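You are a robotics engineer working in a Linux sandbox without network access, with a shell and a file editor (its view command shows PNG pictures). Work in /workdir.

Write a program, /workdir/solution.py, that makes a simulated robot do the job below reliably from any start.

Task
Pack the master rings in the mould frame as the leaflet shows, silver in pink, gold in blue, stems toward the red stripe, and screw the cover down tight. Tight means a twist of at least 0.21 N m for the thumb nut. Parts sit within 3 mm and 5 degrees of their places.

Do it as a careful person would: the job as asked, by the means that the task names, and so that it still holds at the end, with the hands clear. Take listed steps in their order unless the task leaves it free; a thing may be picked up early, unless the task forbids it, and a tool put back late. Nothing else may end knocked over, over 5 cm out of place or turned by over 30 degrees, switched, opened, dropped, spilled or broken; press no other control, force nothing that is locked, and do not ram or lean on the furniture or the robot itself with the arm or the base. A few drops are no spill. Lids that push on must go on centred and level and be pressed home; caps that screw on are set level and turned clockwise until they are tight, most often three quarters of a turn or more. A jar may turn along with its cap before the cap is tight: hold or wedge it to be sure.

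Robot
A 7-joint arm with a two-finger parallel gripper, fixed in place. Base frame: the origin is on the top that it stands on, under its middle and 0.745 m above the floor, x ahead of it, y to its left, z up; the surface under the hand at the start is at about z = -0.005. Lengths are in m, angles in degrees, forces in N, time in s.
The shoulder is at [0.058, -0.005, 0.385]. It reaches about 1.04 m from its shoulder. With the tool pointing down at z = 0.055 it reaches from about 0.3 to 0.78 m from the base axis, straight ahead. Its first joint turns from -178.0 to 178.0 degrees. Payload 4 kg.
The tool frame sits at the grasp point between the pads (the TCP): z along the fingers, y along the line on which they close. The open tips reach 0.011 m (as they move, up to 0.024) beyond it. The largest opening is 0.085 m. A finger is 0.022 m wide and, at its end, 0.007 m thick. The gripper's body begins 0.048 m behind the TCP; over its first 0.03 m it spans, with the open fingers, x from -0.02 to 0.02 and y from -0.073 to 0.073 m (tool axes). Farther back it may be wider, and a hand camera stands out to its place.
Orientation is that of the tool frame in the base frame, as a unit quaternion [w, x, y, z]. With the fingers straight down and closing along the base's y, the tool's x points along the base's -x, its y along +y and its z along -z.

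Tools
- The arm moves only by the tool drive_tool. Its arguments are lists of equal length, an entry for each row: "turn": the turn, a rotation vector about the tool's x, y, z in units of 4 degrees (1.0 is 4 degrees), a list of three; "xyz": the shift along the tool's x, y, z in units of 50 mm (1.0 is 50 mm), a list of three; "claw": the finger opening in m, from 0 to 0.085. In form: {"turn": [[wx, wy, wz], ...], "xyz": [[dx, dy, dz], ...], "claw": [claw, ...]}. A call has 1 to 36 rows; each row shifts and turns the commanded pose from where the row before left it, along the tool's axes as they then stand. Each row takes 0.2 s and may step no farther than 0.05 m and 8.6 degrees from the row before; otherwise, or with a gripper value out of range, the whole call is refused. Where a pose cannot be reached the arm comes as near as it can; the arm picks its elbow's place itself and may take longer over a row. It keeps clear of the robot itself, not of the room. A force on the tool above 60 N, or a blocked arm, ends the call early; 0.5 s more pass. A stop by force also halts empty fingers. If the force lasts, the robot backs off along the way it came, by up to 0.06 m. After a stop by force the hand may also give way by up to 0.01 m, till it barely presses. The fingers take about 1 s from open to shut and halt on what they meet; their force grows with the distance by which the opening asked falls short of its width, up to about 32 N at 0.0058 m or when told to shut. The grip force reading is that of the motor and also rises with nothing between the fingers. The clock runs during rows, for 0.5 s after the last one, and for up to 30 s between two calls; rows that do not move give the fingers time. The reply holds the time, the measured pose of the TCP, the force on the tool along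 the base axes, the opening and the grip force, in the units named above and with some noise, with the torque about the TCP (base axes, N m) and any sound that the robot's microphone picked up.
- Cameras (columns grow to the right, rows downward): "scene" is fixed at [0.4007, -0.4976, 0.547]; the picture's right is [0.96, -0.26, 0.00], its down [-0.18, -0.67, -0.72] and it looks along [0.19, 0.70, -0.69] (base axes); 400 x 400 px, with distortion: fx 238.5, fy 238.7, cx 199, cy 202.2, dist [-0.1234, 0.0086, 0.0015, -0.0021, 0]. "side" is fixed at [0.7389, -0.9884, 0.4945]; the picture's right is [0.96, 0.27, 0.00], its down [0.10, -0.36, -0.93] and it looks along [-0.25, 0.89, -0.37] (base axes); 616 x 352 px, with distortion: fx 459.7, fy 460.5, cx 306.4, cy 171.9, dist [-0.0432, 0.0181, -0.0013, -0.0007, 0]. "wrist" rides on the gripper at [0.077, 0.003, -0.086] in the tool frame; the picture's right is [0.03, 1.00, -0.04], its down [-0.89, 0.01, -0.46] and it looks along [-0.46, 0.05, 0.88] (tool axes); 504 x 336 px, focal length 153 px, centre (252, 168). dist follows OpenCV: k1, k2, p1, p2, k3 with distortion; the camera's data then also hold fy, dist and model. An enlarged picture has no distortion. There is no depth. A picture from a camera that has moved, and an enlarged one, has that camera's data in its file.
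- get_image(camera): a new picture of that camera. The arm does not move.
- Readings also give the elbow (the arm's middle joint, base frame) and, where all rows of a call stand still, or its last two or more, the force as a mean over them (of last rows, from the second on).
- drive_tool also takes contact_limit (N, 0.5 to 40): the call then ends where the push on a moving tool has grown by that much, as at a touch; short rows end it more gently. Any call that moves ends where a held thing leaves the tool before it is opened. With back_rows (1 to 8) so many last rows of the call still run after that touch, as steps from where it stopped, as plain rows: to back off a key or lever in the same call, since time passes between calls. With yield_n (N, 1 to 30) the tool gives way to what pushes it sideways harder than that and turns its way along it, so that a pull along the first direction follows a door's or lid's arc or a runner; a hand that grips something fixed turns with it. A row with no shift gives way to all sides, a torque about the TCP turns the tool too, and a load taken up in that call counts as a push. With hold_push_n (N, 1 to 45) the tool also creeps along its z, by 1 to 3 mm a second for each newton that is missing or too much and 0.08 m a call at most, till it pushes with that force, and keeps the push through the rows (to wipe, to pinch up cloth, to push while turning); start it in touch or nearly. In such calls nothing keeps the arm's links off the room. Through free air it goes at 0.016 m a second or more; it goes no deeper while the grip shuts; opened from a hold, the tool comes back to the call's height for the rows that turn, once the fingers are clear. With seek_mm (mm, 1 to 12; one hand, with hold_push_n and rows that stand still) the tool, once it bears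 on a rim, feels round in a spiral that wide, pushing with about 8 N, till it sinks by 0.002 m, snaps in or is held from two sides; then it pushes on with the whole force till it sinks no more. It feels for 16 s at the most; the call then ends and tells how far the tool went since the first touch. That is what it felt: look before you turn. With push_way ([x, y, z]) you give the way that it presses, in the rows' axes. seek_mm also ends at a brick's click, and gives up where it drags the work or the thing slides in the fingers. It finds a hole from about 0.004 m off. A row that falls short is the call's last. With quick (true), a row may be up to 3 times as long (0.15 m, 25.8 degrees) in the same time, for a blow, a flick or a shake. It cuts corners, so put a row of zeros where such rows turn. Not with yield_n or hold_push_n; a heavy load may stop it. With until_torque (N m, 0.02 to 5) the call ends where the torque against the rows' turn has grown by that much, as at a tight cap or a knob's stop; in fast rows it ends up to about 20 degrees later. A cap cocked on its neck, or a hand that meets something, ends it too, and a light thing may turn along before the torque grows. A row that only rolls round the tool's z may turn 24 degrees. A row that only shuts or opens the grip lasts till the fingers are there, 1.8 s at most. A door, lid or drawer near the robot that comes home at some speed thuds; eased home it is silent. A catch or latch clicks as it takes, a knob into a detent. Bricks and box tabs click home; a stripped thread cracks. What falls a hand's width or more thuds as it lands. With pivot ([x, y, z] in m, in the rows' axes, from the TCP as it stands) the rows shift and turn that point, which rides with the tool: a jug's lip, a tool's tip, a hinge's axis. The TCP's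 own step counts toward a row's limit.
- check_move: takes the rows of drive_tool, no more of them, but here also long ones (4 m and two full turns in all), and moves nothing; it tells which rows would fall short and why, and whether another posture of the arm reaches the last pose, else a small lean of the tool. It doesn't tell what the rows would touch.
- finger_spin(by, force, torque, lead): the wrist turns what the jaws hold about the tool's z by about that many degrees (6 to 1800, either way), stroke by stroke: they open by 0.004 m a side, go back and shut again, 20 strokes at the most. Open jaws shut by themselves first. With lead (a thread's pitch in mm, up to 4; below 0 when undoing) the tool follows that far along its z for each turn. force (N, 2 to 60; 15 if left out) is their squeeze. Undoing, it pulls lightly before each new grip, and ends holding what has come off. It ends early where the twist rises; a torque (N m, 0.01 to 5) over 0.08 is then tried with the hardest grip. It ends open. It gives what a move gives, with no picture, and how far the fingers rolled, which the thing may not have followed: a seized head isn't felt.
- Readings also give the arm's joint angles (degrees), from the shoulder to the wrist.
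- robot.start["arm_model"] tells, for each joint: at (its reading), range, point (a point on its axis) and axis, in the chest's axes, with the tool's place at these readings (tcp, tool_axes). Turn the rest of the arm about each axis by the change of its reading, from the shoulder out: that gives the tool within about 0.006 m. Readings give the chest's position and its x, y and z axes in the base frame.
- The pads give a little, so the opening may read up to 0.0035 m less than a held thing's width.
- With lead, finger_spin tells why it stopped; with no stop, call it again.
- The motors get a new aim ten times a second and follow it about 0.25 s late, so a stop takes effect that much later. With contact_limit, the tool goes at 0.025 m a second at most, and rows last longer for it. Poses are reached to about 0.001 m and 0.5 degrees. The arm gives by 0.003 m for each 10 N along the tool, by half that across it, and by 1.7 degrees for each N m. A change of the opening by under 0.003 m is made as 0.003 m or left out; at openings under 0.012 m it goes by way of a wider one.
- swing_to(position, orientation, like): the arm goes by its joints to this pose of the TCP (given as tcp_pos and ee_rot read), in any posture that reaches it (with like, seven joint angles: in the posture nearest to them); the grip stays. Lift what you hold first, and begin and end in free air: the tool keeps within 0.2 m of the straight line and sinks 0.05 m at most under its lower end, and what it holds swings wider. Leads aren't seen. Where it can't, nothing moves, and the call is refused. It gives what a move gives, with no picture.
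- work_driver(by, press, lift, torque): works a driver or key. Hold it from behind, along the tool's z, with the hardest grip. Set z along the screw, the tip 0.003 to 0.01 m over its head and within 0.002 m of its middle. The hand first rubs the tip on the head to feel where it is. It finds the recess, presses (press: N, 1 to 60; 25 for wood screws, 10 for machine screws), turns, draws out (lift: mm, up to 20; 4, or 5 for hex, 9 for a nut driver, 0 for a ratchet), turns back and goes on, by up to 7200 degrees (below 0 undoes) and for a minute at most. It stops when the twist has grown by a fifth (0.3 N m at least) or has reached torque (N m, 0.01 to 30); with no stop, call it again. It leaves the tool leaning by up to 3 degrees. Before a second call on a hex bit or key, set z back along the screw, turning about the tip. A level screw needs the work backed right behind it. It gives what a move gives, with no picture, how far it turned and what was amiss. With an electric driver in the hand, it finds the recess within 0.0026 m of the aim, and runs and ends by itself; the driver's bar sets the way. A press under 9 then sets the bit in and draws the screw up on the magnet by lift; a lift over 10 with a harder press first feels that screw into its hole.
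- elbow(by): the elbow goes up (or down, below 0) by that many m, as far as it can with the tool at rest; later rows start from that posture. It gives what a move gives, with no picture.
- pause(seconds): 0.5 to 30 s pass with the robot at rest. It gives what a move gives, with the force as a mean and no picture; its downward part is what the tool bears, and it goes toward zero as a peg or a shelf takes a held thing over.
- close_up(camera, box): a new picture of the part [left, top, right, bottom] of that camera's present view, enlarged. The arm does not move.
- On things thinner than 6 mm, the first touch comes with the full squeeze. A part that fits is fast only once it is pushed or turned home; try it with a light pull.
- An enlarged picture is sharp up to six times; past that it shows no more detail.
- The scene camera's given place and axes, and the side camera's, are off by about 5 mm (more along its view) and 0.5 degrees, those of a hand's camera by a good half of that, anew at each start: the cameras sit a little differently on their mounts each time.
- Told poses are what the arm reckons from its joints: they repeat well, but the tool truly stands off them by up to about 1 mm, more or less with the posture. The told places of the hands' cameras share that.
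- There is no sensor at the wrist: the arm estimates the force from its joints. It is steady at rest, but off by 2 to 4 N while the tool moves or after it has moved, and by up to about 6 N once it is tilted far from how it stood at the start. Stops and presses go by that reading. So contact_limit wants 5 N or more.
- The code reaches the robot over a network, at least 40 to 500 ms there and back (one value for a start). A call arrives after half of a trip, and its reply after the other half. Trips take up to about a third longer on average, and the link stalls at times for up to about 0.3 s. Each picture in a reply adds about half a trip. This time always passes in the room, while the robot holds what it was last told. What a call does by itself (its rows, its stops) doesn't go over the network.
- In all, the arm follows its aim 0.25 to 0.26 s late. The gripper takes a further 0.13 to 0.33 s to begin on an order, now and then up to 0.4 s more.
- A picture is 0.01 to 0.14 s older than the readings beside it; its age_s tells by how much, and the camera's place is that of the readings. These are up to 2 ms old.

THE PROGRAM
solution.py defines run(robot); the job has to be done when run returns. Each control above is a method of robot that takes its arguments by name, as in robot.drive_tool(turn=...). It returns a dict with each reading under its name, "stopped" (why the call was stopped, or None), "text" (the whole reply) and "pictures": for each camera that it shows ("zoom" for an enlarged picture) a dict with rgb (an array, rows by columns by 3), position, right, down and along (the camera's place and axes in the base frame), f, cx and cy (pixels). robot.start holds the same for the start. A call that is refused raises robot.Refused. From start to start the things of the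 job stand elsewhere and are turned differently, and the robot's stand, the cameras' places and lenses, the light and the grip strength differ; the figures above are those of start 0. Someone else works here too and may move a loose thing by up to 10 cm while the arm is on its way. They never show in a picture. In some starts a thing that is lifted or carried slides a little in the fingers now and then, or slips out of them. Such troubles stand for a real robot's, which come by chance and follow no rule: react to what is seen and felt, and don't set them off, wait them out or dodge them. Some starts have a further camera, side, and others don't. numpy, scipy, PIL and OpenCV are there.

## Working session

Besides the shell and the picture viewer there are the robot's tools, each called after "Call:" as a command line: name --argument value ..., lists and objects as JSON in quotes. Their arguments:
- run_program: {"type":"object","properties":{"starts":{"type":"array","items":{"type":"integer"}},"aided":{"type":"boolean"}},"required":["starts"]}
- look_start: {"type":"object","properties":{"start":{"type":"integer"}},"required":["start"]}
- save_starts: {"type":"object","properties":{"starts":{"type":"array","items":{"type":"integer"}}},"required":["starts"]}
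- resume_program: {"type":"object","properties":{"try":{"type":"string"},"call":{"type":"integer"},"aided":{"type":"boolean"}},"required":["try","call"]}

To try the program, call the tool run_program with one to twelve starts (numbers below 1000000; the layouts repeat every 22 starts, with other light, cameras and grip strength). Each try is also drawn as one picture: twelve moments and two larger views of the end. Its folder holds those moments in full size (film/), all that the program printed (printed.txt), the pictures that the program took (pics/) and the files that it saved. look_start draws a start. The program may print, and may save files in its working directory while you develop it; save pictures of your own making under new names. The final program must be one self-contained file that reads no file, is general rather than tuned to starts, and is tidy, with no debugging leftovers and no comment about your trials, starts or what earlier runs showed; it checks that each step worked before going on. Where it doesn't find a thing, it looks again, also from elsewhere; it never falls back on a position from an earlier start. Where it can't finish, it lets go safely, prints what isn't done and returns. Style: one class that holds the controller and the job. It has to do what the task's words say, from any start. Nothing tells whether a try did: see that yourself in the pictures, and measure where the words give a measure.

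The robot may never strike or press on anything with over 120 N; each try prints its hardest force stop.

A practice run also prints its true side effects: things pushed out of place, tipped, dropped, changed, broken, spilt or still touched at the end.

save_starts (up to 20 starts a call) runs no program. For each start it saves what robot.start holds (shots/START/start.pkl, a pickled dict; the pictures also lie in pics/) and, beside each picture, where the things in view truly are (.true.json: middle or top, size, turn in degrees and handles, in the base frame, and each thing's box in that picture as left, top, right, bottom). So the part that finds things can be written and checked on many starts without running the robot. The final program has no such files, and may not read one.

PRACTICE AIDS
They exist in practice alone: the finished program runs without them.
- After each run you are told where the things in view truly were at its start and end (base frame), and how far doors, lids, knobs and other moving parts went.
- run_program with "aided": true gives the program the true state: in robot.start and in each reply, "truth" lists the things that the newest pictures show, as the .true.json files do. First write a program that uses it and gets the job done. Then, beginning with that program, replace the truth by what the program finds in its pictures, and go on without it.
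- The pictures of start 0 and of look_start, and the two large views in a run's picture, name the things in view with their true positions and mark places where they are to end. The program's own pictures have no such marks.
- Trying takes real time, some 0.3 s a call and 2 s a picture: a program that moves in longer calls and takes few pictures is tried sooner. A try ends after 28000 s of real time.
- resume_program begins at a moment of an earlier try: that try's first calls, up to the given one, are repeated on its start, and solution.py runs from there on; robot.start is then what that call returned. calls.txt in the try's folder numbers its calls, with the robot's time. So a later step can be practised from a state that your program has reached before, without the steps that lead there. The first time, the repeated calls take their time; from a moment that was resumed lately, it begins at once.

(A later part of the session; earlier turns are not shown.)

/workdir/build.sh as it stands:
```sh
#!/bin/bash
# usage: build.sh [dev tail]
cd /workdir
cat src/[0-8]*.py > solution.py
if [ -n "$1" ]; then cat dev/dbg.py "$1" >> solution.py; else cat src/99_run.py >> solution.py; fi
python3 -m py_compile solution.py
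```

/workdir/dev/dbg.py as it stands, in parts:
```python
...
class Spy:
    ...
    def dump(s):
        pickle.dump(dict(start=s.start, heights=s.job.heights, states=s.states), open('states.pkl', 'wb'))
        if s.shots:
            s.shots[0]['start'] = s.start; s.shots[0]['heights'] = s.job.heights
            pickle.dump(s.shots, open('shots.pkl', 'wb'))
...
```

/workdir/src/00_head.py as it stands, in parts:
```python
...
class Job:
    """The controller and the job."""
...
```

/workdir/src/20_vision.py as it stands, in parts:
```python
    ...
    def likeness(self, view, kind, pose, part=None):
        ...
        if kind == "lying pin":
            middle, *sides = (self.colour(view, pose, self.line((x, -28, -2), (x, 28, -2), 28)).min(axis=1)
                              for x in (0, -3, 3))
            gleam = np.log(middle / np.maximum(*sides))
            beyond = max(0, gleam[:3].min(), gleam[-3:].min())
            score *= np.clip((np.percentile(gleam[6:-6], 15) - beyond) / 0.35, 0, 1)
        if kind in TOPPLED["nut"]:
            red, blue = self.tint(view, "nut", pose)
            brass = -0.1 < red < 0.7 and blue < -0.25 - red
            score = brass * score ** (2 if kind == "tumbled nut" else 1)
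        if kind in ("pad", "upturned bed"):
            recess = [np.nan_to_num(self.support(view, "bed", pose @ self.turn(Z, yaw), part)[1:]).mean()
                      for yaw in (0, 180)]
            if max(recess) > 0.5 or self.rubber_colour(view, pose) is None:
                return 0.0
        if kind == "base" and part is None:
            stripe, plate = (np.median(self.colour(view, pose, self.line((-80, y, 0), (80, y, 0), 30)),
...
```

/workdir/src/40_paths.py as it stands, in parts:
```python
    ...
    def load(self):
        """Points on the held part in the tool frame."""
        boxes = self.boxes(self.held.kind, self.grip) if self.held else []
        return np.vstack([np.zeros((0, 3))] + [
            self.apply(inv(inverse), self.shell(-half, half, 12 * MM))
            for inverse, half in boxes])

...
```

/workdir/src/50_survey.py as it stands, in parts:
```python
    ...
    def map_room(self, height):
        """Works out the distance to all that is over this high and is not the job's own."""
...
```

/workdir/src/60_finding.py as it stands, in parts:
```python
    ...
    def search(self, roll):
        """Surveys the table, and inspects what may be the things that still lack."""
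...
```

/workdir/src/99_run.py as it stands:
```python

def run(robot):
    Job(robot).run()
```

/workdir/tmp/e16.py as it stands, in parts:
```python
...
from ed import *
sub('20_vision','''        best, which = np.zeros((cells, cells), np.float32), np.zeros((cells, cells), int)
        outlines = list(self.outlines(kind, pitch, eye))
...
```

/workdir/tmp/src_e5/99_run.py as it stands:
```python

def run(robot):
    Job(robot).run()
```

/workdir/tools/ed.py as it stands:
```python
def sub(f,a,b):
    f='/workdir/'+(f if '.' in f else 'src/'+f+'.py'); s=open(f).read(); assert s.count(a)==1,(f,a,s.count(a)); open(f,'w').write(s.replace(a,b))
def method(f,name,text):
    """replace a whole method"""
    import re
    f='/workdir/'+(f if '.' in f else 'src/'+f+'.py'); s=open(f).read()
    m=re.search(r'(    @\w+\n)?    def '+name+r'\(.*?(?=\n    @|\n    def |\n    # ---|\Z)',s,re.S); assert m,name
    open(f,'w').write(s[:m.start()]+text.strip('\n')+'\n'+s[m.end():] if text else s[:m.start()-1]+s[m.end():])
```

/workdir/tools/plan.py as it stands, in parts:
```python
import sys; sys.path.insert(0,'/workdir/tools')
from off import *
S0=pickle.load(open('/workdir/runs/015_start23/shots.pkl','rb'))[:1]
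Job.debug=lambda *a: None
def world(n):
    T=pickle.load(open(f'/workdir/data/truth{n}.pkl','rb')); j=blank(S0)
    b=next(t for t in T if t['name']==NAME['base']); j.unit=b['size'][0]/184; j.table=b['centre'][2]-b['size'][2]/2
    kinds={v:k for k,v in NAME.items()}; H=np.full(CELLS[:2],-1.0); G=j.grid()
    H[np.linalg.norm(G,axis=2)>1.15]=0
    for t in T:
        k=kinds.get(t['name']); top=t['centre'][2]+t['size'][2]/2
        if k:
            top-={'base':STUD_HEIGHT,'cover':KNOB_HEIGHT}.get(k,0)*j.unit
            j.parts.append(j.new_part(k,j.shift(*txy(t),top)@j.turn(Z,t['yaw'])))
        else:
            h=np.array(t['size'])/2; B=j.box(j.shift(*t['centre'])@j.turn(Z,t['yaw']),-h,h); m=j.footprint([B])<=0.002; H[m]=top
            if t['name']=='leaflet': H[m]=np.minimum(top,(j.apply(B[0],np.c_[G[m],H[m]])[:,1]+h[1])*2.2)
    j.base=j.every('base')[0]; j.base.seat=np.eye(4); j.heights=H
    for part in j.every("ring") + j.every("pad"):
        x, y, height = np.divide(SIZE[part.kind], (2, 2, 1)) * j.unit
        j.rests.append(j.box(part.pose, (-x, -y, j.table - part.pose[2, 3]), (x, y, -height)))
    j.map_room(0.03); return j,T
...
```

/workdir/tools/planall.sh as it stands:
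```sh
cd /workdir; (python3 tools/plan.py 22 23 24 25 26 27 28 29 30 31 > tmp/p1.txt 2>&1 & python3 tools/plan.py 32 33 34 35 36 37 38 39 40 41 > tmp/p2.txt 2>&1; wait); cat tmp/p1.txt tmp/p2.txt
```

```bash
cd /workdir && export OMP_NUM_THREADS=1; python3 - <<'E'
import sys,pickle; sys.path.insert(0,'/workdir/tools')
from ed import *
sub('20_vision','blue < -0.25 - red','red + blue < -0.22')
pickle.dump(pickle.load(open('runs/031_start47/shots.pkl','rb'))[:1],open('data/S0.pkl','wb'))
sub('tools/plan.py',"runs/015_start23/shots.pkl","data/S0.pkl")
sub('tools/plan.py',"def world(n):\n","""def world(n):
    if n>43:
        import re
        run=sorted(glob.glob(f'/workdir/runs/*_start{n}'))[0]; P=pickle.load(open(run+'/states.pkl','rb')); j=Job(SimpleNamespace(start=P['start']))
        k=int(re.search(r'#(\\d+) .*install',open(run+'/log.txt').read())[1]); vars(j).update(pickle.loads(P['states'][k])); j.heights=P['heights']; j.map_room(.03); return j,None
""")
E
(python3 tools/plan.py 45 46 47 48 52 53 56 > tmp/p1.txt 2>&1 & python3 tools/plan.py 57 58 59 60 61 62 63 > tmp/p2.txt 2>&1; wait); cat tmp/p1.txt tmp/p2.txt; echo; sh tools/planall.sh
```

```text
1 cover(r0.18,22):t-20 0/0
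2 bed(r0.46,43):t-10 11/0; ring(r0.50,11):t15 2/7; pad(r0.85,54):RELAY t45 2; -> r0.28 t0 ; nut(r0.85,-75):t45 8/0
3 cover(r0.16,5):t-20 1/0; stroke 21 t-8
4 pad(r0.92,39):RELAY t55 2; -> r0.38 t0 
8 frame(r0.18,-71):t-25 5/0; pad(r0.87,-90):RELAY t35 0; -> r0.37 t0 
9 bed(r0.13,-11):RELAY t-25 0; -> r0.32 t0 ; ring(r0.36,7):t0 1/6; stroke 13 t-8
12 bed(r0.44,28):t5 9/0; ring(r0.50,81):t0 0/7; ring(r0.44,80):t0 0/7; pad(r0.86,47):RELAY t45 1; -> r0.63 t0 ; cover(r0.19,51):t-20 0/0
13 bed(r0.18,-45):t-20 0/1; pad(r0.79,35):RELAY t40 3; -> r0.31 t0 
14 pad(r0.83,-85):RELAY t25 0; -> r0.69 t0 
15 frame(r0.24,15):t-20 2/0; bed(r0.84,-77):RELAY t30 25; -> r0.64 t0 ; pad(r0.80,-57):RELAY t35 1; -> r0.64 t0 
16 frame(r0.17,19):t-20 0/0; pad(r0.80,48):RELAY t30 0; -> r0.46 t0 ; nut(r0.84,-65):t30 0/0
17 bed(r0.50,-34):t25 7/1; pad(r0.88,82):RELAY t40 0; -> r0.45 t0 ; nut(r0.81,59):t35 3/0
18 nut(r0.71,-70):t15 7/0
19 bed(r0.62,67):t5 16/0; pad(r0.89,43):RELAY t50 2; -> r0.38 t0 ; nut(r0.84,55):t30 1/0

0 frame(r0.14,35):t-25 2/0; ring(r0.45,-13):t-5 4/6; pad(r0.83,-90):RELAY t25 0; -> r0.28 t0 
1 cover(r0.18,22):t-20 0/0
2 ring(r0.50,11):t15 1/7; pad(r0.85,54):RELAY t45 2; -> r0.28 t0 ; nut(r0.85,27):t45 10/0
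3 cover(r0.16,5):t-20 1/0; stroke 21 t-8
4 frame(r0.23,-82):t15 4/0; pad(r0.92,39):RELAY t55 2; -> r0.38 t0 
5 
6 
7 pad(r0.79,68):RELAY t35 2; -> r0.45 t0 ; nut(r0.79,-15):t20 0/0
8 frame(r0.18,-71):t-25 2/0; pad(r0.87,-90):RELAY t35 0; -> r0.37 t0 
9 bed(r0.13,-11):RELAY t-25 0; -> r0.31 t0 ; stroke 13 t-8
10 ring(r0.74,62):t10 1/8; ring(r0.69,61):t0 0/7; pad(r0.88,42):RELAY t50 2; -> r0.68 t0 
11 
12 bed(r0.44,29):t10 8/0; ring(r0.50,81):t0 0/7; ring(r0.44,80):t0 0/7; pad(r0.86,47):RELAY t45 1; -> r0.63 t0 ; cover(r0.19,51):t-20 0/0
13 bed(r0.18,-45):t-20 0/1; pad(r0.79,35):RELAY t20 0; -> r0.33 t0 
14 pad(r0.83,-85):RELAY t25 0; -> r0.67 t0 
15 frame(r0.24,15):t-20 0/0; bed(r0.84,-77):RELAY t30 26; -> r0.64 t0 ; pad(r0.80,-57):RELAY t35 2; -> r0.64 t0 
16 frame(r0.17,19):t-20 1/0; pad(r0.80,48):RELAY t30 0; -> r0.46 t0 ; nut(r0.84,30):t-30 1/0
17 pad(r0.88,82):RELAY t40 0; -> r0.41 t0 ; nut(r0.81,-68):t25 0/0
18 frame(r0.18,22):t-20 0/0
19 pad(r0.89,43):RELAY t50 2; -> r0.38 t0 ; nut(r0.84,-22):t30 0/0
```

```bash
cd /workdir && ./build.sh dev/t_drop.py && rm -rf tmp/src_e16 && cp -r src tmp/src_e16
```

```text
(no output)
```

Call:
run_program --starts '[80,81,82,83,84,85]' --aided true

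```text
start 80: the program ran to its end; ended at 2449 s after 1643 calls; force stops 0; side effects: none; picture: runs/046_start80/film.png
truly, at the start (base frame, m): mould clamp base middle [0.475, 0.064, 0.025], turned 106.0 degrees; double mould frame middle [0.775, 0.066, 0.006], turned -7.0 degrees; cover plate middle [0.225, 0.112, 0.01], turned -173.0 degrees; guide pin middle [0.65, 0.286, 0.021], turned 164.0 degrees; rubber bed middle [0.324, 0.319, 0.003], turned -167.0 degrees; master ring middle [0.46, 0.287, 0.021], turned -16.0 degrees; rubber pad middle [0.155, 0.276, 0.012], turned 11.0 degrees; guide pin middle [0.69, 0.279, 0.021], turned -148.0 degrees; rubber bed middle [0.16, 0.371, 0.003], turned 102.0 degrees; master ring middle [0.515, 0.272, 0.021], turned -26.0 degrees; rubber pad middle [0.866, 0.187, 0.012], turned 18.0 degrees; thumb nut middle [0.669, 0.169, 0.004], turned 139.0 degrees; thumb nut middle [0.61, 0.256, 0.004], turned 156.0 degrees; ring rest middle [0.492, 0.292, 0.009], turned -16.0 degrees; leaflet middle [0.494, 0.476, 0.124], turned -3.0 degrees; pin block middle [0.715, 0.275, 0.005], turned -9.0 degrees
truly, at the end (base frame, m): mould clamp base middle [0.475, 0.064, 0.025], turned 106.0 degrees; double mould frame middle [0.475, 0.064, 0.021], turned 106.0 degrees; cover plate middle [0.476, 0.064, 0.044], turned 106.0 degrees; guide pin middle [0.438, 0.053, 0.023], turned 166.0 degrees; rubber bed middle [0.484, 0.032, 0.017], turned 106.0 degrees; master ring middle [0.486, 0.033, 0.02], turned 106.0 degrees; rubber pad middle [0.484, 0.033, 0.027], turned -74.0 degrees; guide pin middle [0.513, 0.075, 0.023], turned -134.0 degrees; rubber bed middle [0.466, 0.096, 0.017], turned 106.0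 degrees; master ring middle [0.468, 0.097, 0.02], turned -76.0 degrees; rubber pad middle [0.466, 0.096, 0.027], turned -74.0 degrees; thumb nut middle [0.453, 0.14, 0.043], turned -36.0 degrees; thumb nut middle [0.498, -0.013, 0.043], turned 1.0 degrees; ring rest middle [0.508, 0.287, 0.009], turned -14.0 degrees
The mould is packed, and both nuts are tight.
real 2492 cpu 239 MB 518

start 81: the program ran to its end; ended at 2931 s after 1925 calls; force stops 0; side effects: none; picture: runs/046_start81/film.png
truly, at the start (base frame, m): mould clamp base middle [0.221, 0.414, 0.02], turned -113.0 degrees; double mould frame middle [0.186, 0.204, 0.002], turned -16.0 degrees; cover plate middle [0.134, 0.663, 0.006], turned -77.0 degrees; guide pin middle [0.323, 0.25, 0.016], turned 162.0 degrees; rubber bed middle [0.257, 0.604, -0.001], turned -74.0 degrees; master ring middle [0.357, 0.461, 0.017], turned -91.0 degrees; rubber pad middle [0.242, 0.778, 0.008], turned -70.0 degrees; rubber bed middle [0.541, 0.694, -0.001], turned -112.0 degrees; master ring middle [0.357, 0.402, 0.017], turned -90.0 degrees; rubber pad middle [0.323, 0.049, 0.008], turned -91.0 degrees; thumb nut middle [0.302, 0.093, 0.0], turned 152.0 degrees; thumb nut middle [0.378, 0.25, 0.0], turned -71.0 degrees; ring rest middle [0.371, 0.432, 0.005], turned -90.0 degrees; leaflet middle [0.524, 0.416, 0.123], turned -90.0 degrees; pin block middle [0.331, 0.186, 0.001], turned -83.0 degrees
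truly, at the end (base frame, m): mould clamp base middle [0.221, 0.414, 0.02], turned -113.0 degrees; double mould frame middle [0.221, 0.415, 0.016], turned 66.0 degrees; cover plate middle [0.222, 0.415, 0.039], turned -113.0 degrees; guide pin middle [0.256, 0.4, 0.018], turned 180.0 degrees; rubber bed middle [0.234, 0.445, 0.012], turned -114.0 degrees; master ring middle [0.231, 0.446, 0.015], turned -114.0 degrees; rubber pad middle [0.234, 0.444, 0.022], turned -114.0 degrees; rubber bed middle [0.208, 0.386, 0.012], turned -114.0 degrees; master ring middle [0.205, 0.387, 0.015], turned -114.0 degrees; rubber pad middle [0.208, 0.386, 0.022], turned 66.0 degrees; thumb nut middle [0.19, 0.344, 0.038], turned -49.0 degrees; thumb nut middle [0.144, 1.318, 0.008], turned 95.0 degrees; ring rest middle [0.372, 0.429, 0.005], turned -90.0 degrees
Not done: the nut slipped out of the fingers; not in place: nut.
real 2797 cpu 576 MB 637

start 82: the program ran to its end; ended at 1363 s after 820 calls; force stops 0; side effects: mould bed1 is still touched; picture: runs/046_start82/film.png
truly, at the start (base frame, m): mould clamp base middle [0.364, -0.134, 0.019], turned 119.0 degrees; double mould frame middle [0.208, 0.09, 0.0], turned -40.0 degrees; cover plate middle [0.512, -0.417, 0.004], turned 53.0 degrees; guide pin middle [0.582, -0.253, 0.015], turned -82.0 degrees; rubber bed middle [0.365, 0.343, -0.003], turned -131.0 degrees; master ring middle [0.506, -0.038, 0.014], turned 7.0 degrees; rubber pad middle [0.384, 0.219, 0.006], turned -43.0 degrees; guide pin middle [0.605, -0.285, 0.015], turned 118.0 degrees; rubber bed middle [0.648, -0.134, -0.003], turned 47.0 degrees; master ring middle [0.572, -0.029, 0.014], turned 15.0 degrees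; rubber pad middle [0.825, -0.228, 0.006], turned -59.0 degrees; thumb nut middle [0.822, -0.35, -0.002], turned 95.0 degrees; thumb nut middle [0.67, -0.161, 0.01], turned -114.0 degrees; leaflet middle [0.656, 0.14, 0.119], turned -43.0 degrees; ring rest middle [0.536, -0.019, 0.003], turned 7.0 degrees; wooden block middle [0.384, 0.219, -0.003], turned -43.0 degrees
truly, at the end (base frame, m): mould clamp base middle [0.364, -0.134, 0.019], turned 119.0 degrees; double mould frame middle [0.364, -0.134, 0.014], turned -61.0 degrees; cover plate middle [0.512, -0.417, 0.004], turned 53.0 degrees; guide pin middle [0.331, -0.152, 0.017], turned -116.0 degrees; rubber bed middle [0.38, -0.162, 0.011], turned 119.0 degrees; master ring middle [0.506, -0.038, 0.014], turned 7.0 degrees; rubber pad middle [0.384, 0.219, 0.006], turned -43.0 degrees; guide pin middle [0.397, -0.116, 0.017], turned 102.0 degrees; rubber bed middle [0.364, 0.341, 0.203], turned 90.0 degrees; master ring middle [0.572, -0.029, 0.014], turned 15.0 degrees; rubber pad middle [0.825, -0.228, 0.006], turned -59.0 degrees; thumb nut middle [0.822, -0.35, -0.002], turned 95.0 degrees; thumb nut middle [0.71, -0.187, -0.002], turned -163.0 degrees; talc jar middle [0.32, 0.514, 0.038], turned -11.0 degrees; wooden block middle [0.384, 0.219, -0.003], turned -43.0 degrees; leaflet middle [0.656, 0.14, 0.119], turned -43.0 degrees
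While letting go: the hand did not arrive (it fell short).
While letting go: the hand did not arrive (it fell short).
While letting go: the hand did not arrive (it fell short).
Not done: the hand did not arrive (it fell short); not in place: blue bed, silver ring, gold ring, pink pad, blue pad, cover, nut, nut.
real 1172 cpu 220 MB 520

start 83: the program ran to its end; ended at 2275 s after 1145 calls; force stops 0; side effects: none; picture: runs/046_start83/film.png
truly, at the start (base frame, m): mould clamp base middle [0.497, 0.109, 0.021], turned -176.0 degrees; double mould frame middle [0.322, 0.311, 0.003], turned 24.0 degrees; cover plate middle [0.779, 0.083, 0.007], turned -125.0 degrees; guide pin middle [0.628, 0.329, 0.017], turned 39.0 degrees; rubber bed middle [0.142, 0.496, 0.0], turned -43.0 degrees; master ring middle [0.48, 0.386, 0.018], turned -36.0 degrees; rubber pad middle [0.145, 0.34, 0.008], turned -37.0 degrees; guide pin middle [0.665, 0.314, 0.017], turned 101.0 degrees; rubber bed middle [-0.014, 0.49, 0.0], turned -24.0 degrees; master ring middle [0.531, 0.352, 0.018], turned -32.0 degrees; rubber pad middle [0.886, 0.301, 0.008], turned 12.0 degrees; thumb nut middle [0.755, 0.419, 0.001], turned 53.0 degrees; thumb nut middle [0.65, 0.108, 0.001], turned -101.0 degrees; talc jar middle [0.086, 0.588, 0.043], turned 36.0 degrees; leaflet middle [0.516, 0.551, 0.122], turned -1.0 degrees; wooden block middle [0.145, 0.34, -0.001], turned -37.0 degrees
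truly, at the end (base frame, m): mould clamp base middle [0.497, 0.108, 0.021], turned -176.0 degrees; double mould frame middle [0.497, 0.107, 0.017], turned 4.0 degrees; cover plate middle [0.779, 0.083, 0.007], turned -125.0 degrees; guide pin middle [0.499, 0.07, 0.019], turned 34.0 degrees; rubber bed middle [0.529, 0.11, 0.013], turned -176.0 degrees; master ring middle [0.529, 0.111, 0.016], turned -176.0 degrees; rubber pad middle [0.145, 0.34, 0.008], turned -37.0 degrees; guide pin middle [0.494, 0.145, 0.019], turned -116.0 degrees; rubber bed middle [0.465, 0.105, 0.013], turned -176.0 degrees; master ring middle [0.454, 0.107, 0.025], turned 60.0 degrees; rubber pad middle [0.886, 0.301, 0.008], turned 12.0 degrees; thumb nut middle [0.755, 0.419, 0.001], turned 53.0 degrees; thumb nut middle [0.65, 0.108, 0.001], turned -101.0 degrees; ring rest middle [0.513, 0.38, 0.006], turned -32.0 degrees; pin block middle [0.688, 0.304, 0.002], turned -23.0 degrees; wooden block middle [0.145, 0.34, -0.001], turned -37.0 degrees
Not done: the fingers do not get round the ring; not in place: gold ring, pink pad, blue pad, cover, nut, nut.
real 1709 cpu 267 MB 520

start 84: the program ran to its end; ended at 1670 s after 1103 calls; force stops 0; side effects: none; picture: runs/046_start84/film.png
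truly, at the start (base frame, m): mould clamp base middle [0.339, -0.202, 0.021], turned -15.0 degrees; double mould frame middle [0.24, 0.015, 0.004], turned -63.0 degrees; cover plate middle [0.393, -0.43, 0.007], turned -74.0 degrees; guide pin middle [0.612, -0.134, 0.017], turned 62.0 degrees; rubber bed middle [0.439, 0.002, 0.0], turned -39.0 degrees; master ring middle [0.668, -0.258, 0.018], turned 118.0 degrees; rubber pad middle [0.381, 0.149, 0.011], turned -19.0 degrees; guide pin middle [0.575, -0.124, 0.017], turned -113.0 degrees; rubber bed middle [0.312, 0.244, 0.0], turned -103.0 degrees; master ring middle [0.693, -0.314, 0.018], turned 114.0 degrees; rubber pad middle [0.595, -0.356, 0.011], turned -75.0 degrees; thumb nut middle [0.681, -0.478, 0.002], turned -23.0 degrees; thumb nut middle [0.725, -0.239, 0.002], turned -55.0 degrees; wooden block middle [0.595, -0.356, 0.001], turned -75.0 degrees; pin block middle [0.552, -0.118, 0.002], turned 165.0 degrees; ring rest middle [0.667, -0.292, 0.007], turned 114.0 degrees
truly, at the end (base frame, m): mould clamp base middle [0.339, -0.202, 0.021], turned -15.0 degrees; double mould frame middle [0.339, -0.202, 0.017], turned 165.0 degrees; cover plate middle [0.393, -0.43, 0.007], turned -74.0 degrees; guide pin middle [0.348, -0.167, 0.019], turned -15.0 degrees; rubber bed middle [0.31, -0.194, 0.014], turned -15.0 degrees; master ring middle [0.711, -0.275, -0.002], turned -17.0 degrees; rubber pad middle [0.381, 0.149, 0.011], turned -19.0 degrees; guide pin middle [0.33, -0.236, 0.019], turned 135.0 degrees; rubber bed middle [0.369, -0.21, 0.014], turned -15.0 degrees; master ring middle [0.69, -0.314, 0.018], turned 121.0 degrees; rubber pad middle [0.595, -0.356, 0.011], turned -75.0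 degrees; thumb nut middle [0.681, -0.478, 0.002], turned -23.0 degrees; thumb nut middle [0.725, -0.239, 0.002], turned -55.0 degrees; ring rest middle [0.667, -0.292, 0.007], turned 114.0 degrees; mould carton middle [0.862, -0.228, 0.03], turned -107.0 degrees; wooden block middle [0.595, -0.356, 0.001], turned -75.0 degrees
Not done: the ring slipped out of the fingers; not in place: silver ring, gold ring, pink pad, blue pad, cover, nut, nut.
real 1278 cpu 192 MB 519

start 85: the program ran to its end; ended at 2679 s after 1650 calls; force stops 0; side effects: none; picture: runs/046_start85/film.png
truly, at the start (base frame, m): mould clamp base middle [0.46, 0.192, 0.022], turned -137.0 degrees; double mould frame middle [0.231, 0.175, 0.004], turned 27.0 degrees; cover plate middle [0.696, 0.257, 0.008], turned 19.0 degrees; guide pin middle [0.551, 0.466, 0.019], turned -169.0 degrees; rubber bed middle [0.108, 0.62, 0.001], turned -118.0 degrees; master ring middle [0.374, 0.42, 0.018], turned -8.0 degrees; rubber pad middle [0.11, 0.444, 0.011], turned -27.0 degrees; guide pin middle [0.59, 0.461, 0.019], turned 144.0 degrees; rubber bed middle [0.269, 0.319, 0.001], turned -19.0 degrees; master ring middle [0.435, 0.411, 0.018], turned -5.0 degrees; rubber pad middle [0.832, 0.449, 0.011], turned -17.0 degrees; thumb nut middle [0.503, 0.394, 0.002], turned 39.0 degrees; thumb nut middle [0.746, 0.486, 0.002], turned -77.0 degrees
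truly, at the end (base frame, m): mould clamp base middle [0.46, 0.192, 0.022], turned -137.0 degrees; double mould frame middle [0.461, 0.192, 0.018], turned 43.0 degrees; cover plate middle [0.461, 0.192, 0.041], turned 43.0 degrees; guide pin middle [0.486, 0.164, 0.02], turned -107.0 degrees; master ring middle [0.482, 0.215, 0.017], turned 43.0 degrees; rubber pad middle [0.484, 0.214, 0.024], turned -137.0 degrees; guide pin middle [0.435, 0.219, 0.02], turned -106.0 degrees; rubber bed middle [0.437, 0.17, 0.015], turned -137.0 degrees; master ring middle [0.436, 0.172, 0.017], turned -137.0 degrees; rubber pad middle [0.437, 0.17, 0.024], turned 43.0 degrees; thumb nut middle [0.404, 0.14, 0.04], turned -156.0 degrees; thumb nut middle [0.516, 0.243, 0.04], turned 66.0 degrees; ring rest middle [0.407, 0.432, 0.007], turned -10.0 degrees; pin block middle [0.614, 0.458, 0.003], turned -7.0 degrees; leaflet middle [0.416, 0.614, 0.134], turned 4.0 degrees; wooden block middle [0.832, 0.449, 0.001], turned -17.0 degrees
The mould is packed, and both nuts are tight.
real 2787 cpu 249 MB 520
```

```bash
cd /workdir && L=runs/046_start82/log.txt; grep -n -E 'TROUBLE|DROP' $L | cut -c1-150 | head -30; n=$(grep -n 'did not arrive' $L | head -1 | cut -d: -f1); sed -n "$((n-16)),$((n+14))p" $L | cut -c1-210
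```

```text
346:DBG DROP pin height 90 turn [-4.9  7.4  0. ]
350:DBG TROUBLE the pin slipped out of the fingers run/run/assemble/install/place/close_in/face/try_travel/follow/note
523:DBG DROP frame height 173 turn [-14.86  -5.95   0.  ]
527:DBG TROUBLE the frame slipped out of the fingers run/run/assemble/install/place/close_in/face/try_travel/swing/note
718:DBG TROUBLE the nut slipped out of the fingers run/run/assemble/install/fetch/fetch/pick/lift/move/follow/note
803:DBG DROP nut height 65 turn [-0. -0.  0.]
807:DBG TROUBLE the nut slipped out of the fingers run/run/assemble/install/fetch/fetch/set_aside/settle/follow/note
859:DBG DROP bed height 173 turn [16.02 -2.68  0.  ]
863:DBG TROUBLE the bed slipped out of the fingers run/run/assemble/install/place/close_in/face/try_travel/follow/note
983:DBG TROUBLE the hand did not arrive (it fell short) run/run/assemble/install/fetch/set_aside/travel/try_travel/arrive
989:DBG TROUBLE the hand did not arrive (it fell short) run/run/assemble/install/set_aside/travel/try_travel/arrive
1007:DBG TROUBLE the seat of the bed is out of reach run/run/assemble/install/place
1015:DBG TROUBLE the hand did not arrive (it fell short) run/run/assemble/install/set_aside/travel/try_travel/arrive
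1033:DBG TROUBLE the seat of the bed is out of reach run/run/assemble/install/place
1042:DBG TROUBLE the hand did not arrive (it fell short) run/run/assemble/install/set_aside/travel/try_travel/arrive
1049:DBG TROUBLE the hand did not arrive (it fell short) run/run/retire/set_aside/travel/try_travel/arrive
1056:DBG TROUBLE the hand did not arrive (it fell short) run/run/retire/set_aside/travel/try_travel/arrive
1062:DBG TROUBLE the hand did not arrive (it fell short) run/run/retire/set_aside/travel/try_travel/arrive
DBG sight upturned bed blue r0.015 [ 272.3 -207.4    2.4] 141.3 [1.] cpu 0.0
DBG measure upturned bed [ 272.4 -207.3    2.5] 141.3 True TRUE [-0.3 -0.6  0.3] yaw -0.3 tilt 180/0 cpu 0.0
DBG close_in upturned bed [ 272.4 -207.3    2.5] 141.3 TRUE [-0.3 -0.6  0.3] yaw -0.3 tilt 180/0 cpu 0.2
#747 t1170.8 assemble/install/fetch/pick/settle 4  [ 285.  -192.8   29.5] q [ -7  55  19 132  62   4   8] F [-0.2, 0.8, 1.7] M [-0.03, -0.12, -0.02] gap 58.0 0.1 
#748 t1172.2 assemble/install/fetch/pick/settle 4  [ 284.1 -191.7   28.8] q [ -6  55  20 132  62   3   8] F [-1.0, 0.9, 1.6] M [-0.01, -0.08, -0.07] gap 58.0 0.0 
#749 t1173.7 assemble/install/fetch/pick/settle 4  [ 284.1 -192.7   29.6] q [ -6  55  20 132  62   3   8] F [0.1, 1.1, -0.2] M [-0.23, 0.03, 0.03] gap 58.0 0.2 
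#750 t1175.1 assemble/install/fetch/pick/settle 4  [ 284.7 -192.2   28.3] q [ -6  56  20 132  62   3   7] F [-0.4, 0.3, 0.0] M [-0.06, 0.03, 0.04] gap 58.0 0.0 
#751 t1176.6 assemble/install/fetch/pick/feel 4 {'contact_limit': 7} [ 284.9 -192.7   18.1] q [ -4  58  23 132  62  -1   7] F [-0.8, 0.4, 1.5] M [0.06, -0.07, -0.04] gap 58.0 0.1 
#752 t1178.1 assemble/install/fetch/pick/set_claw 2  [ 284.7 -192.8   18.1] q [ -4  58  23 132  62  -1   7] F [-1.1, 0.6, 1.8] M [0.03, -0.1, -0.03] gap 45.6 8.8 
#753 t1179.7 assemble/install/fetch/pick/lift 5  [ 285.  -192.8   53.5] q [-10  50  14 133  61   9  11] F [0.0, 0.1, -1.0] M [0.05, -0.14, -0.18] gap 45.6 8.5 
#754 t1188.1 assemble/install/fetch/set_aside/travel/try_travel 8  [ 283.6 -191.8  253.4] q [-32  16 -14 126  30  50  49] F [-0.5, 0.4, -0.8] M [-0.07, -0.09, -0.2] gap 45.6 8.8 
#755 t1192.6 assemble/install/fetch/set_aside/travel/try_travel/swing 0  [356.9 -98.6 251.9] q [  7  25 -13 126  48  60 -24] F [-2.6, 0.9, 0.7] M [-0.05, -0.28, 0.22] gap 45.6 8.6 
#756 t1197.1 assemble/install/fetch/set_aside/travel/try_travel/swing 0  [422.6  78.4 267.3] q [ 43  35 -14 126  67  70 -97] F [-0.3, 0.6, 0.8] M [-0.07, 0.22, 0.03] gap 45.6 8.5 
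#757 t1201.6 assemble/install/fetch/set_aside/travel/try_travel/swing 0  [337.1 342.7 279.9] q [  80   44  -16  126   86   82 -169] F [-1.6, -2.5, -0.4] M [-0.02, 0.0, 0.48] gap 45.6 8.1 
#758 t1202.8 assemble/install/fetch/set_aside/travel/try_travel/swing/rest 0 {'seconds': 0.5} [337.2 342.6 280. ] q [  80   44  -16  126   86   82 -169] F [-1.5, -2.5, -0.4] M [-0.03, 0.01, 0.48] gap 45.6 8.3 
#759 t1205.1 assemble/install/fetch/set_aside/travel/try_travel 8  [337.7 342.9 226.9] q [ 109   54   24  127   83   52 -176] F [-2.7, 0.0, -0.8] M [-0.07, -0.01, 0.16] gap 45.6 9.0 
DBG TROUBLE the hand did not arrive (it fell short) run/run/assemble/install/fetch/set_aside/travel/try_travel/arrive
#760 t1206.0 assemble/install/withdraw/lift 1  [337.7 343.  227. ] q [ 109   54   23  127   83   52 -176] F [-2.7, 0.1, -0.8] M [-0.07, 0.0, 0.15] gap 45.6 8.4 
#761 t1213.2 assemble/install/set_aside/travel/try_travel 3  [337.5 342.5 280.4] q [ 110   44   24  127   80   54 -166] F [-1.6, -1.0, -2.0] M [-0.09, -0.22, 0.23] gap 45.6 8.8 
#762 t1215.8 assemble/install/set_aside/travel/try_travel/swing 0  [337.5 342.3 279.6] q [  81   44  -15  126   86   81 -170] F [-1.6, -1.5, -2.6] M [-0.05, -0.23, 0.27] gap 45.6 8.5 
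#763 t1216.9 assemble/install/set_aside/travel/try_travel/swing/rest 0 {'seconds': 0.5} [337.5 342.3 279.5] q [  81   44  -15  126   86   81 -169] F [-1.5, -1.5, -2.6] M [-0.06, -0.24, 0.26] gap 45.6 8.6 
#764 t1219.2 assemble/install/set_aside/travel/try_travel 8  [337.2 342.8 226. ] q [ 110   54   24  126   82   51 -175] F [-1.5, -2.2, 1.0] M [-0.01, 0.18, 0.37] gap 45.6 8.6 
DBG TROUBLE the hand did not arrive (it fell short) run/run/assemble/install/set_aside/travel/try_travel/arrive
#765 t1220.1 assemble/install/withdraw/lift 1  [337.3 342.8 226. ] q [ 110   54   24  126   82   51 -175] F [-1.4, -2.2, 1.0] M [-0.01, 0.18, 0.37] gap 45.6 8.4 
#766 t1222.1 assemble/install/find_again/inspect/face/try_travel 2  [337.3 342.7 225.9] q [ 110   54   24  126   82   51 -175] F [-1.4, -2.2, 1.1] M [0.0, 0.19, 0.38] gap 45.6 8.8 
#767 t1225.8 assemble/install/find_again/inspect/face/try_travel/swing 0  [412.9 141.4 213. ] q [  76   44   18  125   62   49 -119] F [0.3, 1.7, 0.8] M [-0.18, 0.26, -0.07] gap 45.6 8.5 
#768 t1229.4 assemble/install/find_again/inspect/face/try_travel/swing 0  [385.    0.  202.6] q [ 42  34  12 124  41  47 -64] F [-2.8, 0.9, -0.4] M [-0.15, -0.21, 0.09] gap 45.6 8.3 
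#769 t1233.1 assemble/install/find_again/inspect/face/try_travel/swing 0  [353.6 -72.1 213.3] q [  7  25   4 122  21  46  -9] F [-0.7, 0.4, -2.0] M [-0.08, 0.0, -0.14] gap 45.6 8.4 
#770 t1236.7 assemble/install/find_again/inspect/face/try_travel/swing 0  [ 352.3 -141.6  256.1] q [-27  15  -1 121   0  44  48] F [-3.0, 0.6, -1.2] M [-0.13, -0.48, -0.11] gap 45.6 8.8 
#771 t1237.9 assemble/install/find_again/inspect/face/try_travel/swing/rest 0 {'seconds': 0.5} [ 352.4 -141.7  256.1] q [-27  15  -1 121   0  44  48] F [-3.0, 0.6, -1.2] M [-0.12, -0.48, -0.1] gap 45.6 8.8 
#772 t1238.9 assemble/install/find_again/inspect/face/try_travel 2  [ 352.7 -143.2  257. ] q [-26  15  -1 121   1  44  47] F [-2.8, 0.1, -1.5] M [-0.02, -0.48, -0.13] gap 45.6 8.2 
```

```bash
cd /workdir && L=runs/046_start83/log.txt; grep -n -E 'TROUBLE|DROP|find_again ring|choose_hold ring' $L | cut -c1-150 | tail -32; L=runs/046_start84/log.txt;  grep -n -E 'TROUBLE|DROP|find_again ring|choose_hold ring' $L | cut -c1-150 | tail -6; grep -A1 ' shot ' $L | grep -v '^--' | paste - - | awk '{$1="";$2="";$4="";print}' | grep 'DBG sight ring' | cut -c1-120 | tail -42 | head -24
```

```text
977:DBG find_again ring True [494.  180.8   4.4] 28.3 cpu 2.9
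978:DBG choose_hold ring yaw 55 tilt 10 direct False cpu 0.8
991:DBG TROUBLE the hand did not arrive (it fell short) run/run/assemble/install/fetch/pick/close_in/try_travel/arrive
1013:DBG find_again ring True [493.5 181.6   5.1] 17.2 cpu 3.1
1014:DBG choose_hold ring yaw -90 tilt 10 direct True cpu 0.1
1067:DBG choose_hold ring yaw 90 tilt 0 direct True cpu 0.1
1099:DBG DROP ring height 174 turn [-11.64   0.36   0.  ]
1103:DBG TROUBLE the ring slipped out of the fingers run/run/assemble/install/place/close_in/try_travel/move/follow/note
1136:DBG find_again ring True [466.7 100.   26.1] -119.0 cpu 10.5
1137:DBG choose_hold ring yaw 90 tilt 0 direct True cpu 0.6
1158:DBG TROUBLE the fingers missed the ring run/run/assemble/install/fetch/pick
1195:DBG find_again ring True [466.2  99.4  25.7] -119.4 cpu 7.1
1196:DBG choose_hold ring yaw 55 tilt 30 direct False cpu 0.7
1212:DBG TROUBLE the fingers do not get round the ring run/run/assemble/install/fetch/pick
1252:DBG find_again ring True [466.3  99.   25.6] -119.4 cpu 9.6
1253:DBG choose_hold ring yaw -125 tilt -30 direct False cpu 0.7
1269:DBG TROUBLE the fingers do not get round the ring run/run/assemble/install/fetch/pick
1303:DBG find_again ring True [466.3  99.2  25.5] -119.2 cpu 9.3
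1304:DBG choose_hold ring yaw -90 tilt -5 direct True cpu 0.7
1324:DBG TROUBLE the fingers do not get round the ring run/run/assemble/install/fetch/pick
1356:DBG find_again ring True [466.6  99.1  26.2] -120.2 cpu 6.4
1357:DBG choose_hold ring yaw 90 tilt -15 direct True cpu 0.7
1375:DBG TROUBLE the fingers do not get round the ring run/run/assemble/install/fetch/pick
1407:DBG find_again ring True [466.2  99.5  25.6] -119.6 cpu 6.3
1408:DBG choose_hold ring yaw 55 tilt 30 direct False cpu 0.7
1423:DBG TROUBLE the fingers do not get round the ring run/run/assemble/install/fetch/pick
1454:DBG find_again ring True [466.   99.5  25.2] -120.0 cpu 6.4
1455:DBG choose_hold ring yaw -90 tilt 15 direct True cpu 0.6
1472:DBG TROUBLE the fingers do not get round the ring run/run/assemble/install/fetch/pick
1500:DBG find_again ring True [466.2  99.2  25.4] -120.2 cpu 6.1
1501:DBG choose_hold ring yaw -125 tilt -15 direct False cpu 0.6
1516:DBG TROUBLE the fingers do not get round the ring run/run/assemble/install/fetch/pick
1390:DBG find_again ring True [ 702.5 -291.2   -0. ] 157.4 cpu 0.3
1391:DBG choose_hold ring yaw 55 tilt 5 direct False cpu 0.4
1408:DBG TROUBLE the fingers do not get round the ring run/run/assemble/install/fetch/pick
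1437:DBG find_again ring True [ 702.5 -291.3    0.5] 157.5 cpu 0.4
1438:DBG choose_hold ring yaw -90 tilt 10 direct True cpu 0.4
1460:DBG TROUBLE the ring slipped out of the fingers run/run/assemble/install/fetch/pick/lift/move/follow/note
```

```bash
cd /workdir && L=runs/046_start84/log.txt;  grep -n -E 'TROUBLE|DROP|find_again ring|choose_hold ring' $L | cut -c1-130 | tail -29 | head -24; sed -n 1440,1460p $L | cut -c1-190; L=runs/046_start83/log.txt; sed -n '984,991p;1140,1158p' $L | cut -c1-190
```

```text
806:DBG TROUBLE the bed slipped out of the fingers run/run/assemble/install/place/settle/follow/note
883:DBG TROUBLE the bed slipped out of the fingers run/run/assemble/install/place/close_in/face/try_travel/follow/note
1041:DBG choose_hold ring yaw 90 tilt 0 direct True cpu 0.1
1068:DBG DROP ring height 81 turn [ 2.42 -2.33  0.  ]
1072:DBG TROUBLE the ring slipped out of the fingers run/run/assemble/install/place/close_in/face/try_travel/follow/note
1106:DBG find_again ring True [ 702.4 -291.2   -0.1] 157.5 cpu 6.4
1107:DBG choose_hold ring yaw 90 tilt 5 direct True cpu 0.2
1127:DBG TROUBLE the fingers do not get round the ring run/run/assemble/install/fetch/pick
1156:DBG find_again ring True [ 702.4 -291.2    0.1] 157.5 cpu 0.4
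1157:DBG choose_hold ring yaw -90 tilt -5 direct True cpu 0.2
1176:DBG TROUBLE the fingers do not get round the ring run/run/assemble/install/fetch/pick
1203:DBG find_again ring True [ 702.4 -291.2   -0.5] 157.4 cpu 0.3
1204:DBG choose_hold ring yaw 90 tilt 5 direct True cpu 0.3
1222:DBG TROUBLE the fingers do not get round the ring run/run/assemble/install/fetch/pick
1251:DBG find_again ring True [ 702.5 -291.4    0.1] 157.5 cpu 0.4
1252:DBG choose_hold ring yaw -90 tilt -5 direct True cpu 0.3
1270:DBG TROUBLE the fingers do not get round the ring run/run/assemble/install/fetch/pick
1297:DBG find_again ring True [ 702.4 -291.2    0.6] 157.5 cpu 0.3
1298:DBG choose_hold ring yaw 90 tilt 5 direct True cpu 0.4
1315:DBG TROUBLE the fingers do not get round the ring run/run/assemble/install/fetch/pick
1344:DBG find_again ring True [ 702.6 -291.3    0.6] 157.5 cpu 0.4
1345:DBG choose_hold ring yaw -90 tilt -5 direct True cpu 0.4
1363:DBG TROUBLE the fingers do not get round the ring run/run/assemble/install/fetch/pick
1390:DBG find_again ring True [ 702.5 -291.2   -0. ] 157.4 cpu 0.3
#1086 t1644.2 assemble/install/fetch/pick/close_in/face/try_travel 2  [ 677.4 -276.8   98.1] q [-25  59  -1  72   1  34  44] F [-0.5, 1.1, 0.4] M [-0.17, -0.11, -0.16] gap 13.0 0.0 
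#1087 t1648.2 assemble/install/fetch/pick/close_in/face/try_travel/swing 0  [ 593.8 -313.7  103.6] q [-36  61  -1  63 -11  58 109] F [1.4, 2.0, -0.9] M [-0.32, 0.28, -0.06] gap 13.0 0.0 
#1088 t1649.4 assemble/install/fetch/pick/close_in/face/try_travel/swing/rest 0 {'seconds': 0.5} [ 593.6 -314.1  103.9] q [-36  61  -1  63 -11  58 109] F [1.9, 2.1, -1.0] M [-0.36, 0.36, -0.
#1089 t1650.4 assemble/install/fetch/pick/close_in/face/try_travel 2  [ 592.6 -313.8  103.8] q [-36  61  -1  64 -11  58 109] F [1.9, 0.4, -0.5] M [-0.17, 0.4, 0.01] gap 13.0 0.0 
#1090 shot 252 assemble/install/fetch/pick/close_in/sight/look
DBG sight ring silver r0.015 [ 702.8 -291.5   -0.6] 157.4 [1. 1.] cpu 0.0
#1091 t1652.3 assemble/install/fetch/pick/close_in/try_travel 5  [ 711.2 -270.1   46.5] q [-27  80   0  30 -11  72  98] F [0.2, 3.2, -1.0] M [-0.63, 0.09, -0.25] gap 13.0 0.2 
#1092 shot 253 assemble/install/fetch/pick/close_in/sight/look
DBG sight ring silver r0.015 [ 702.1 -291.8   -0.7] 157.6 [1. 1.] cpu 0.0
DBG measure ring [ 702.4 -291.2    0.4] 157.6 True TRUE [-0.5  0.   0.5] yaw 179.4 tilt 180/0 cpu 0.0
DBG close_in ring [ 702.4 -291.1    0.4] 157.6 TRUE [-0.5  0.1  0.5] yaw 179.4 tilt 180/0 cpu 0.2
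#1093 t1653.9 assemble/install/fetch/pick/settle 4  [ 710.5 -271.8   29. ] q [-27  81   0  31 -11  69  98] F [-1.7, -0.4, 0.0] M [-0.01, -0.13, -0.2] gap 13.0 0.1 
#1094 t1655.4 assemble/install/fetch/pick/settle 4  [ 709.9 -271.6   28. ] q [-27  81   0  31 -11  69  99] F [-0.3, 1.0, 2.3] M [-0.27, 0.13, -0.08] gap 13.0 0.1 
#1095 t1657.0 assemble/install/fetch/pick/settle 4  [ 710.9 -271.9   27.7] q [-27  81   0  31 -10  69  98] F [-1.1, 0.3, -0.1] M [-0.25, 0.08, -0.07] gap 13.0 0.0 
#1096 t1658.4 assemble/install/fetch/pick/settle 4  [ 710.3 -270.2   27.7] q [-27  81   0  31 -11  69  99] F [-0.2, 0.2, -0.4] M [-0.13, -0.04, -0.05] gap 13.0 0.0 
#1097 t1659.9 assemble/install/fetch/pick/settle 4  [ 711.1 -271.6   28.5] q [-27  81   0  30 -10  70  98] F [-1.4, 0.6, -0.7] M [-0.11, 0.02, 0.0] gap 13.0 0.1 
#1098 t1661.3 assemble/install/fetch/pick/settle 4  [ 710.3 -271.1   28.4] q [-27  81   0  31 -10  70  98] F [-1.9, 2.4, -0.6] M [-0.52, -0.19, -0.08] gap 13.0 0.0 
#1099 t1662.5 assemble/install/fetch/pick/feel 3 {'contact_limit': 7} [ 710.9 -271.2   21. ] q [-27  81   0  32 -10  68  99] F [-0.3, 1.1, -0.4] M [-0.32, 0.13, -0.14] gap 13.0 0.0 
#1100 t1664.1 assemble/install/fetch/pick/set_claw 2  [ 710.9 -271.2   20.9] q [-27  81   0  32 -10  68  98] F [-0.3, 1.0, -0.7] M [-0.37, 0.13, -0.02] gap 2.5 17.4 
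#1101 t1665.8 assemble/install/fetch/pick/lift 5  [ 711.4 -270.7   56. ] q [-27  78   0  33 -10  70  98] F [1.2, 1.7, -1.1] M [-0.31, 0.16, -0.19] gap 0.0 9.1 
DBG TROUBLE the ring slipped out of the fingers run/run/assemble/install/fetch/pick/lift/move/follow/note
#773 shot 180 assemble/install/fetch/pick/close_in/sight/look
DBG sight ring silver r0.015 [494.6 180.3   4.3] 17.0 [ 1. nan] cpu 0.3
#774 t1527.3 assemble/install/fetch/pick/close_in/try_travel 3  [519.8 125.1 140.8] q [ 37  38  19 124 -27  -3  86] F [0.4, -1.8, 1.7] M [0.34, 0.24, 0.04] gap 30.8 0.1 
#775 t1529.8 assemble/install/fetch/pick/close_in/try_travel/swing 0  [500.6 147.9 101.9] q [ 20  44   9 110 -35  24  92] F [-0.9, -0.1, 0.2] M [0.05, -0.08, -0.01] gap 30.8 0.1 
#776 t1532.2 assemble/install/fetch/pick/close_in/try_travel/swing 0  [511.2 195.4 141. ] q [  1  49  -3  97 -42  49  98] F [0.2, 0.9, -0.3] M [0.06, -0.15, 0.08] gap 30.8 0.2 
#777 t1533.6 assemble/install/fetch/pick/close_in/try_travel/swing/rest 0 {'seconds': 0.5} [511.4 195.4 140.9] q [  1  49  -3  97 -42  49  98] F [0.3, 0.8, -0.3] M [0.08, -0.14, 0.11] gap 30
#778 t1535.8 assemble/install/fetch/pick/close_in/try_travel 6  [510.8 168.5  41.9] q [ -3  62  -5  95 -45  43 110] F [2.5, 17.4, 1.9] M [0.58, -0.07, 0.33] gap 30.0 0.1 
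DBG TROUBLE the hand did not arrive (it fell short) run/run/assemble/install/fetch/pick/close_in/try_travel/arrive
#883 t1751.8 assemble/install/fetch/pick/close_in/face/try_travel/swing 0  [517.1  59.5 110. ] q [  5  40  -1 123  35  -2 -92] F [-0.3, -1.2, 1.4] M [0.17, 0.18, 0.15] gap 30.8 0.1 
#884 t1755.7 assemble/install/fetch/pick/close_in/face/try_travel/swing 0  [394.3 144.  136.2] q [ -10   43   -2  136   87  -37 -106] F [0.7, -0.1, 1.4] M [0.09, 0.13, 0.21] gap 30.8 0.1 
#885 t1757.2 assemble/install/fetch/pick/close_in/face/try_travel/swing/rest 0 {'seconds': 0.5} [394.5 144.1 136.1] q [ -10   43   -2  136   88  -36 -106] F [0.6, -0.2, 1.3] M [0.11, 0.11, 0
#886 t1758.6 assemble/install/fetch/pick/close_in/face/try_travel 2  [394.6 145.  134.8] q [  -9   43   -2  136   87  -36 -105] F [0.1, 0.4, 1.2] M [-0.03, -0.06, 0.22] gap 30.8 0.2 
#887 shot 203 assemble/install/fetch/pick/close_in/sight/look
DBG sight ring gold r0.015 [466.7 100.2  25.6] -118.4 [1. 1.] cpu 0.0
#888 t1761.2 assemble/install/fetch/pick/close_in/try_travel 4  [463.1  86.9  67.3] q [ -14   55    1  120   98  -39 -110] F [1.1, 2.0, 2.2] M [-0.35, 0.2, 0.32] gap 30.8 0.1 
#889 shot 204 assemble/install/fetch/pick/close_in/sight/look
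DBG sight ring gold r0.015 [466.3 100.5  26. ] -118.3 [0.79 1.  ] cpu 0.3
DBG measure ring [466.6 100.   26.6] -118.5 True TRUE [-0.2  0.9 -0. ] yaw -179.5 tilt 143/39 cpu 0.0
DBG close_in ring [466.6 100.   26.6] -118.5 TRUE [-0.1  0.9 -0. ] yaw -179.5 tilt 143/39 cpu 0.4
#890 t1763.9 assemble/install/fetch/pick/settle 4  [463.8  88.4  50.4] q [ -15   58    1  119   96  -39 -106] F [0.6, 1.9, 3.7] M [-0.07, 0.11, 0.3] gap 30.5 0.0 
#891 t1765.8 assemble/install/fetch/pick/settle 4  [464.3  87.8  49.7] q [ -15   58    1  119   96  -39 -106] F [0.2, -1.3, 4.7] M [0.17, 0.05, 0.31] gap 30.8 0.2 
#892 t1767.6 assemble/install/fetch/pick/settle 4  [463.5  87.6  49.2] q [ -15   58    1  119   96  -39 -107] F [-1.4, -0.9, 7.3] M [-0.13, 0.11, 0.17] gap 30.8 0.1 
#893 t1769.3 assemble/install/fetch/pick/settle 4  [463.2  87.4  49.3] q [ -15   58    0  119   95  -39 -106] F [-3.5, -1.2, 8.2] M [0.01, -0.05, 0.13] gap 30.8 0.0 
#894 t1771.1 assemble/install/fetch/pick/settle 4  [463.9  87.   49. ] q [ -15   58    1  119   96  -39 -106] F [-1.9, -2.9, 8.1] M [0.14, 0.19, 0.22] gap 31.3 0.0 
#895 t1772.6 assemble/install/fetch/pick/feel 3 {'contact_limit': 7} [463.2  87.9  42. ] q [ -16   60    0  119   95  -39 -105] F [-1.7, -2.2, 9.4] M [0.01, 0.0, 0.14] gap 32.4 0.0 
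#896 t1775.2 assemble/install/fetch/pick/set_claw 2  [465.2  87.7  46.6] q [ -16   59    0  118   95  -40 -105] F [-2.0, -0.3, 3.9] M [-0.06, -0.13, -0.01] gap 0.0 20.2 stopped in row 2: the
DBG TROUBLE the fingers missed the ring run/run/assemble/install/fetch/pick
```

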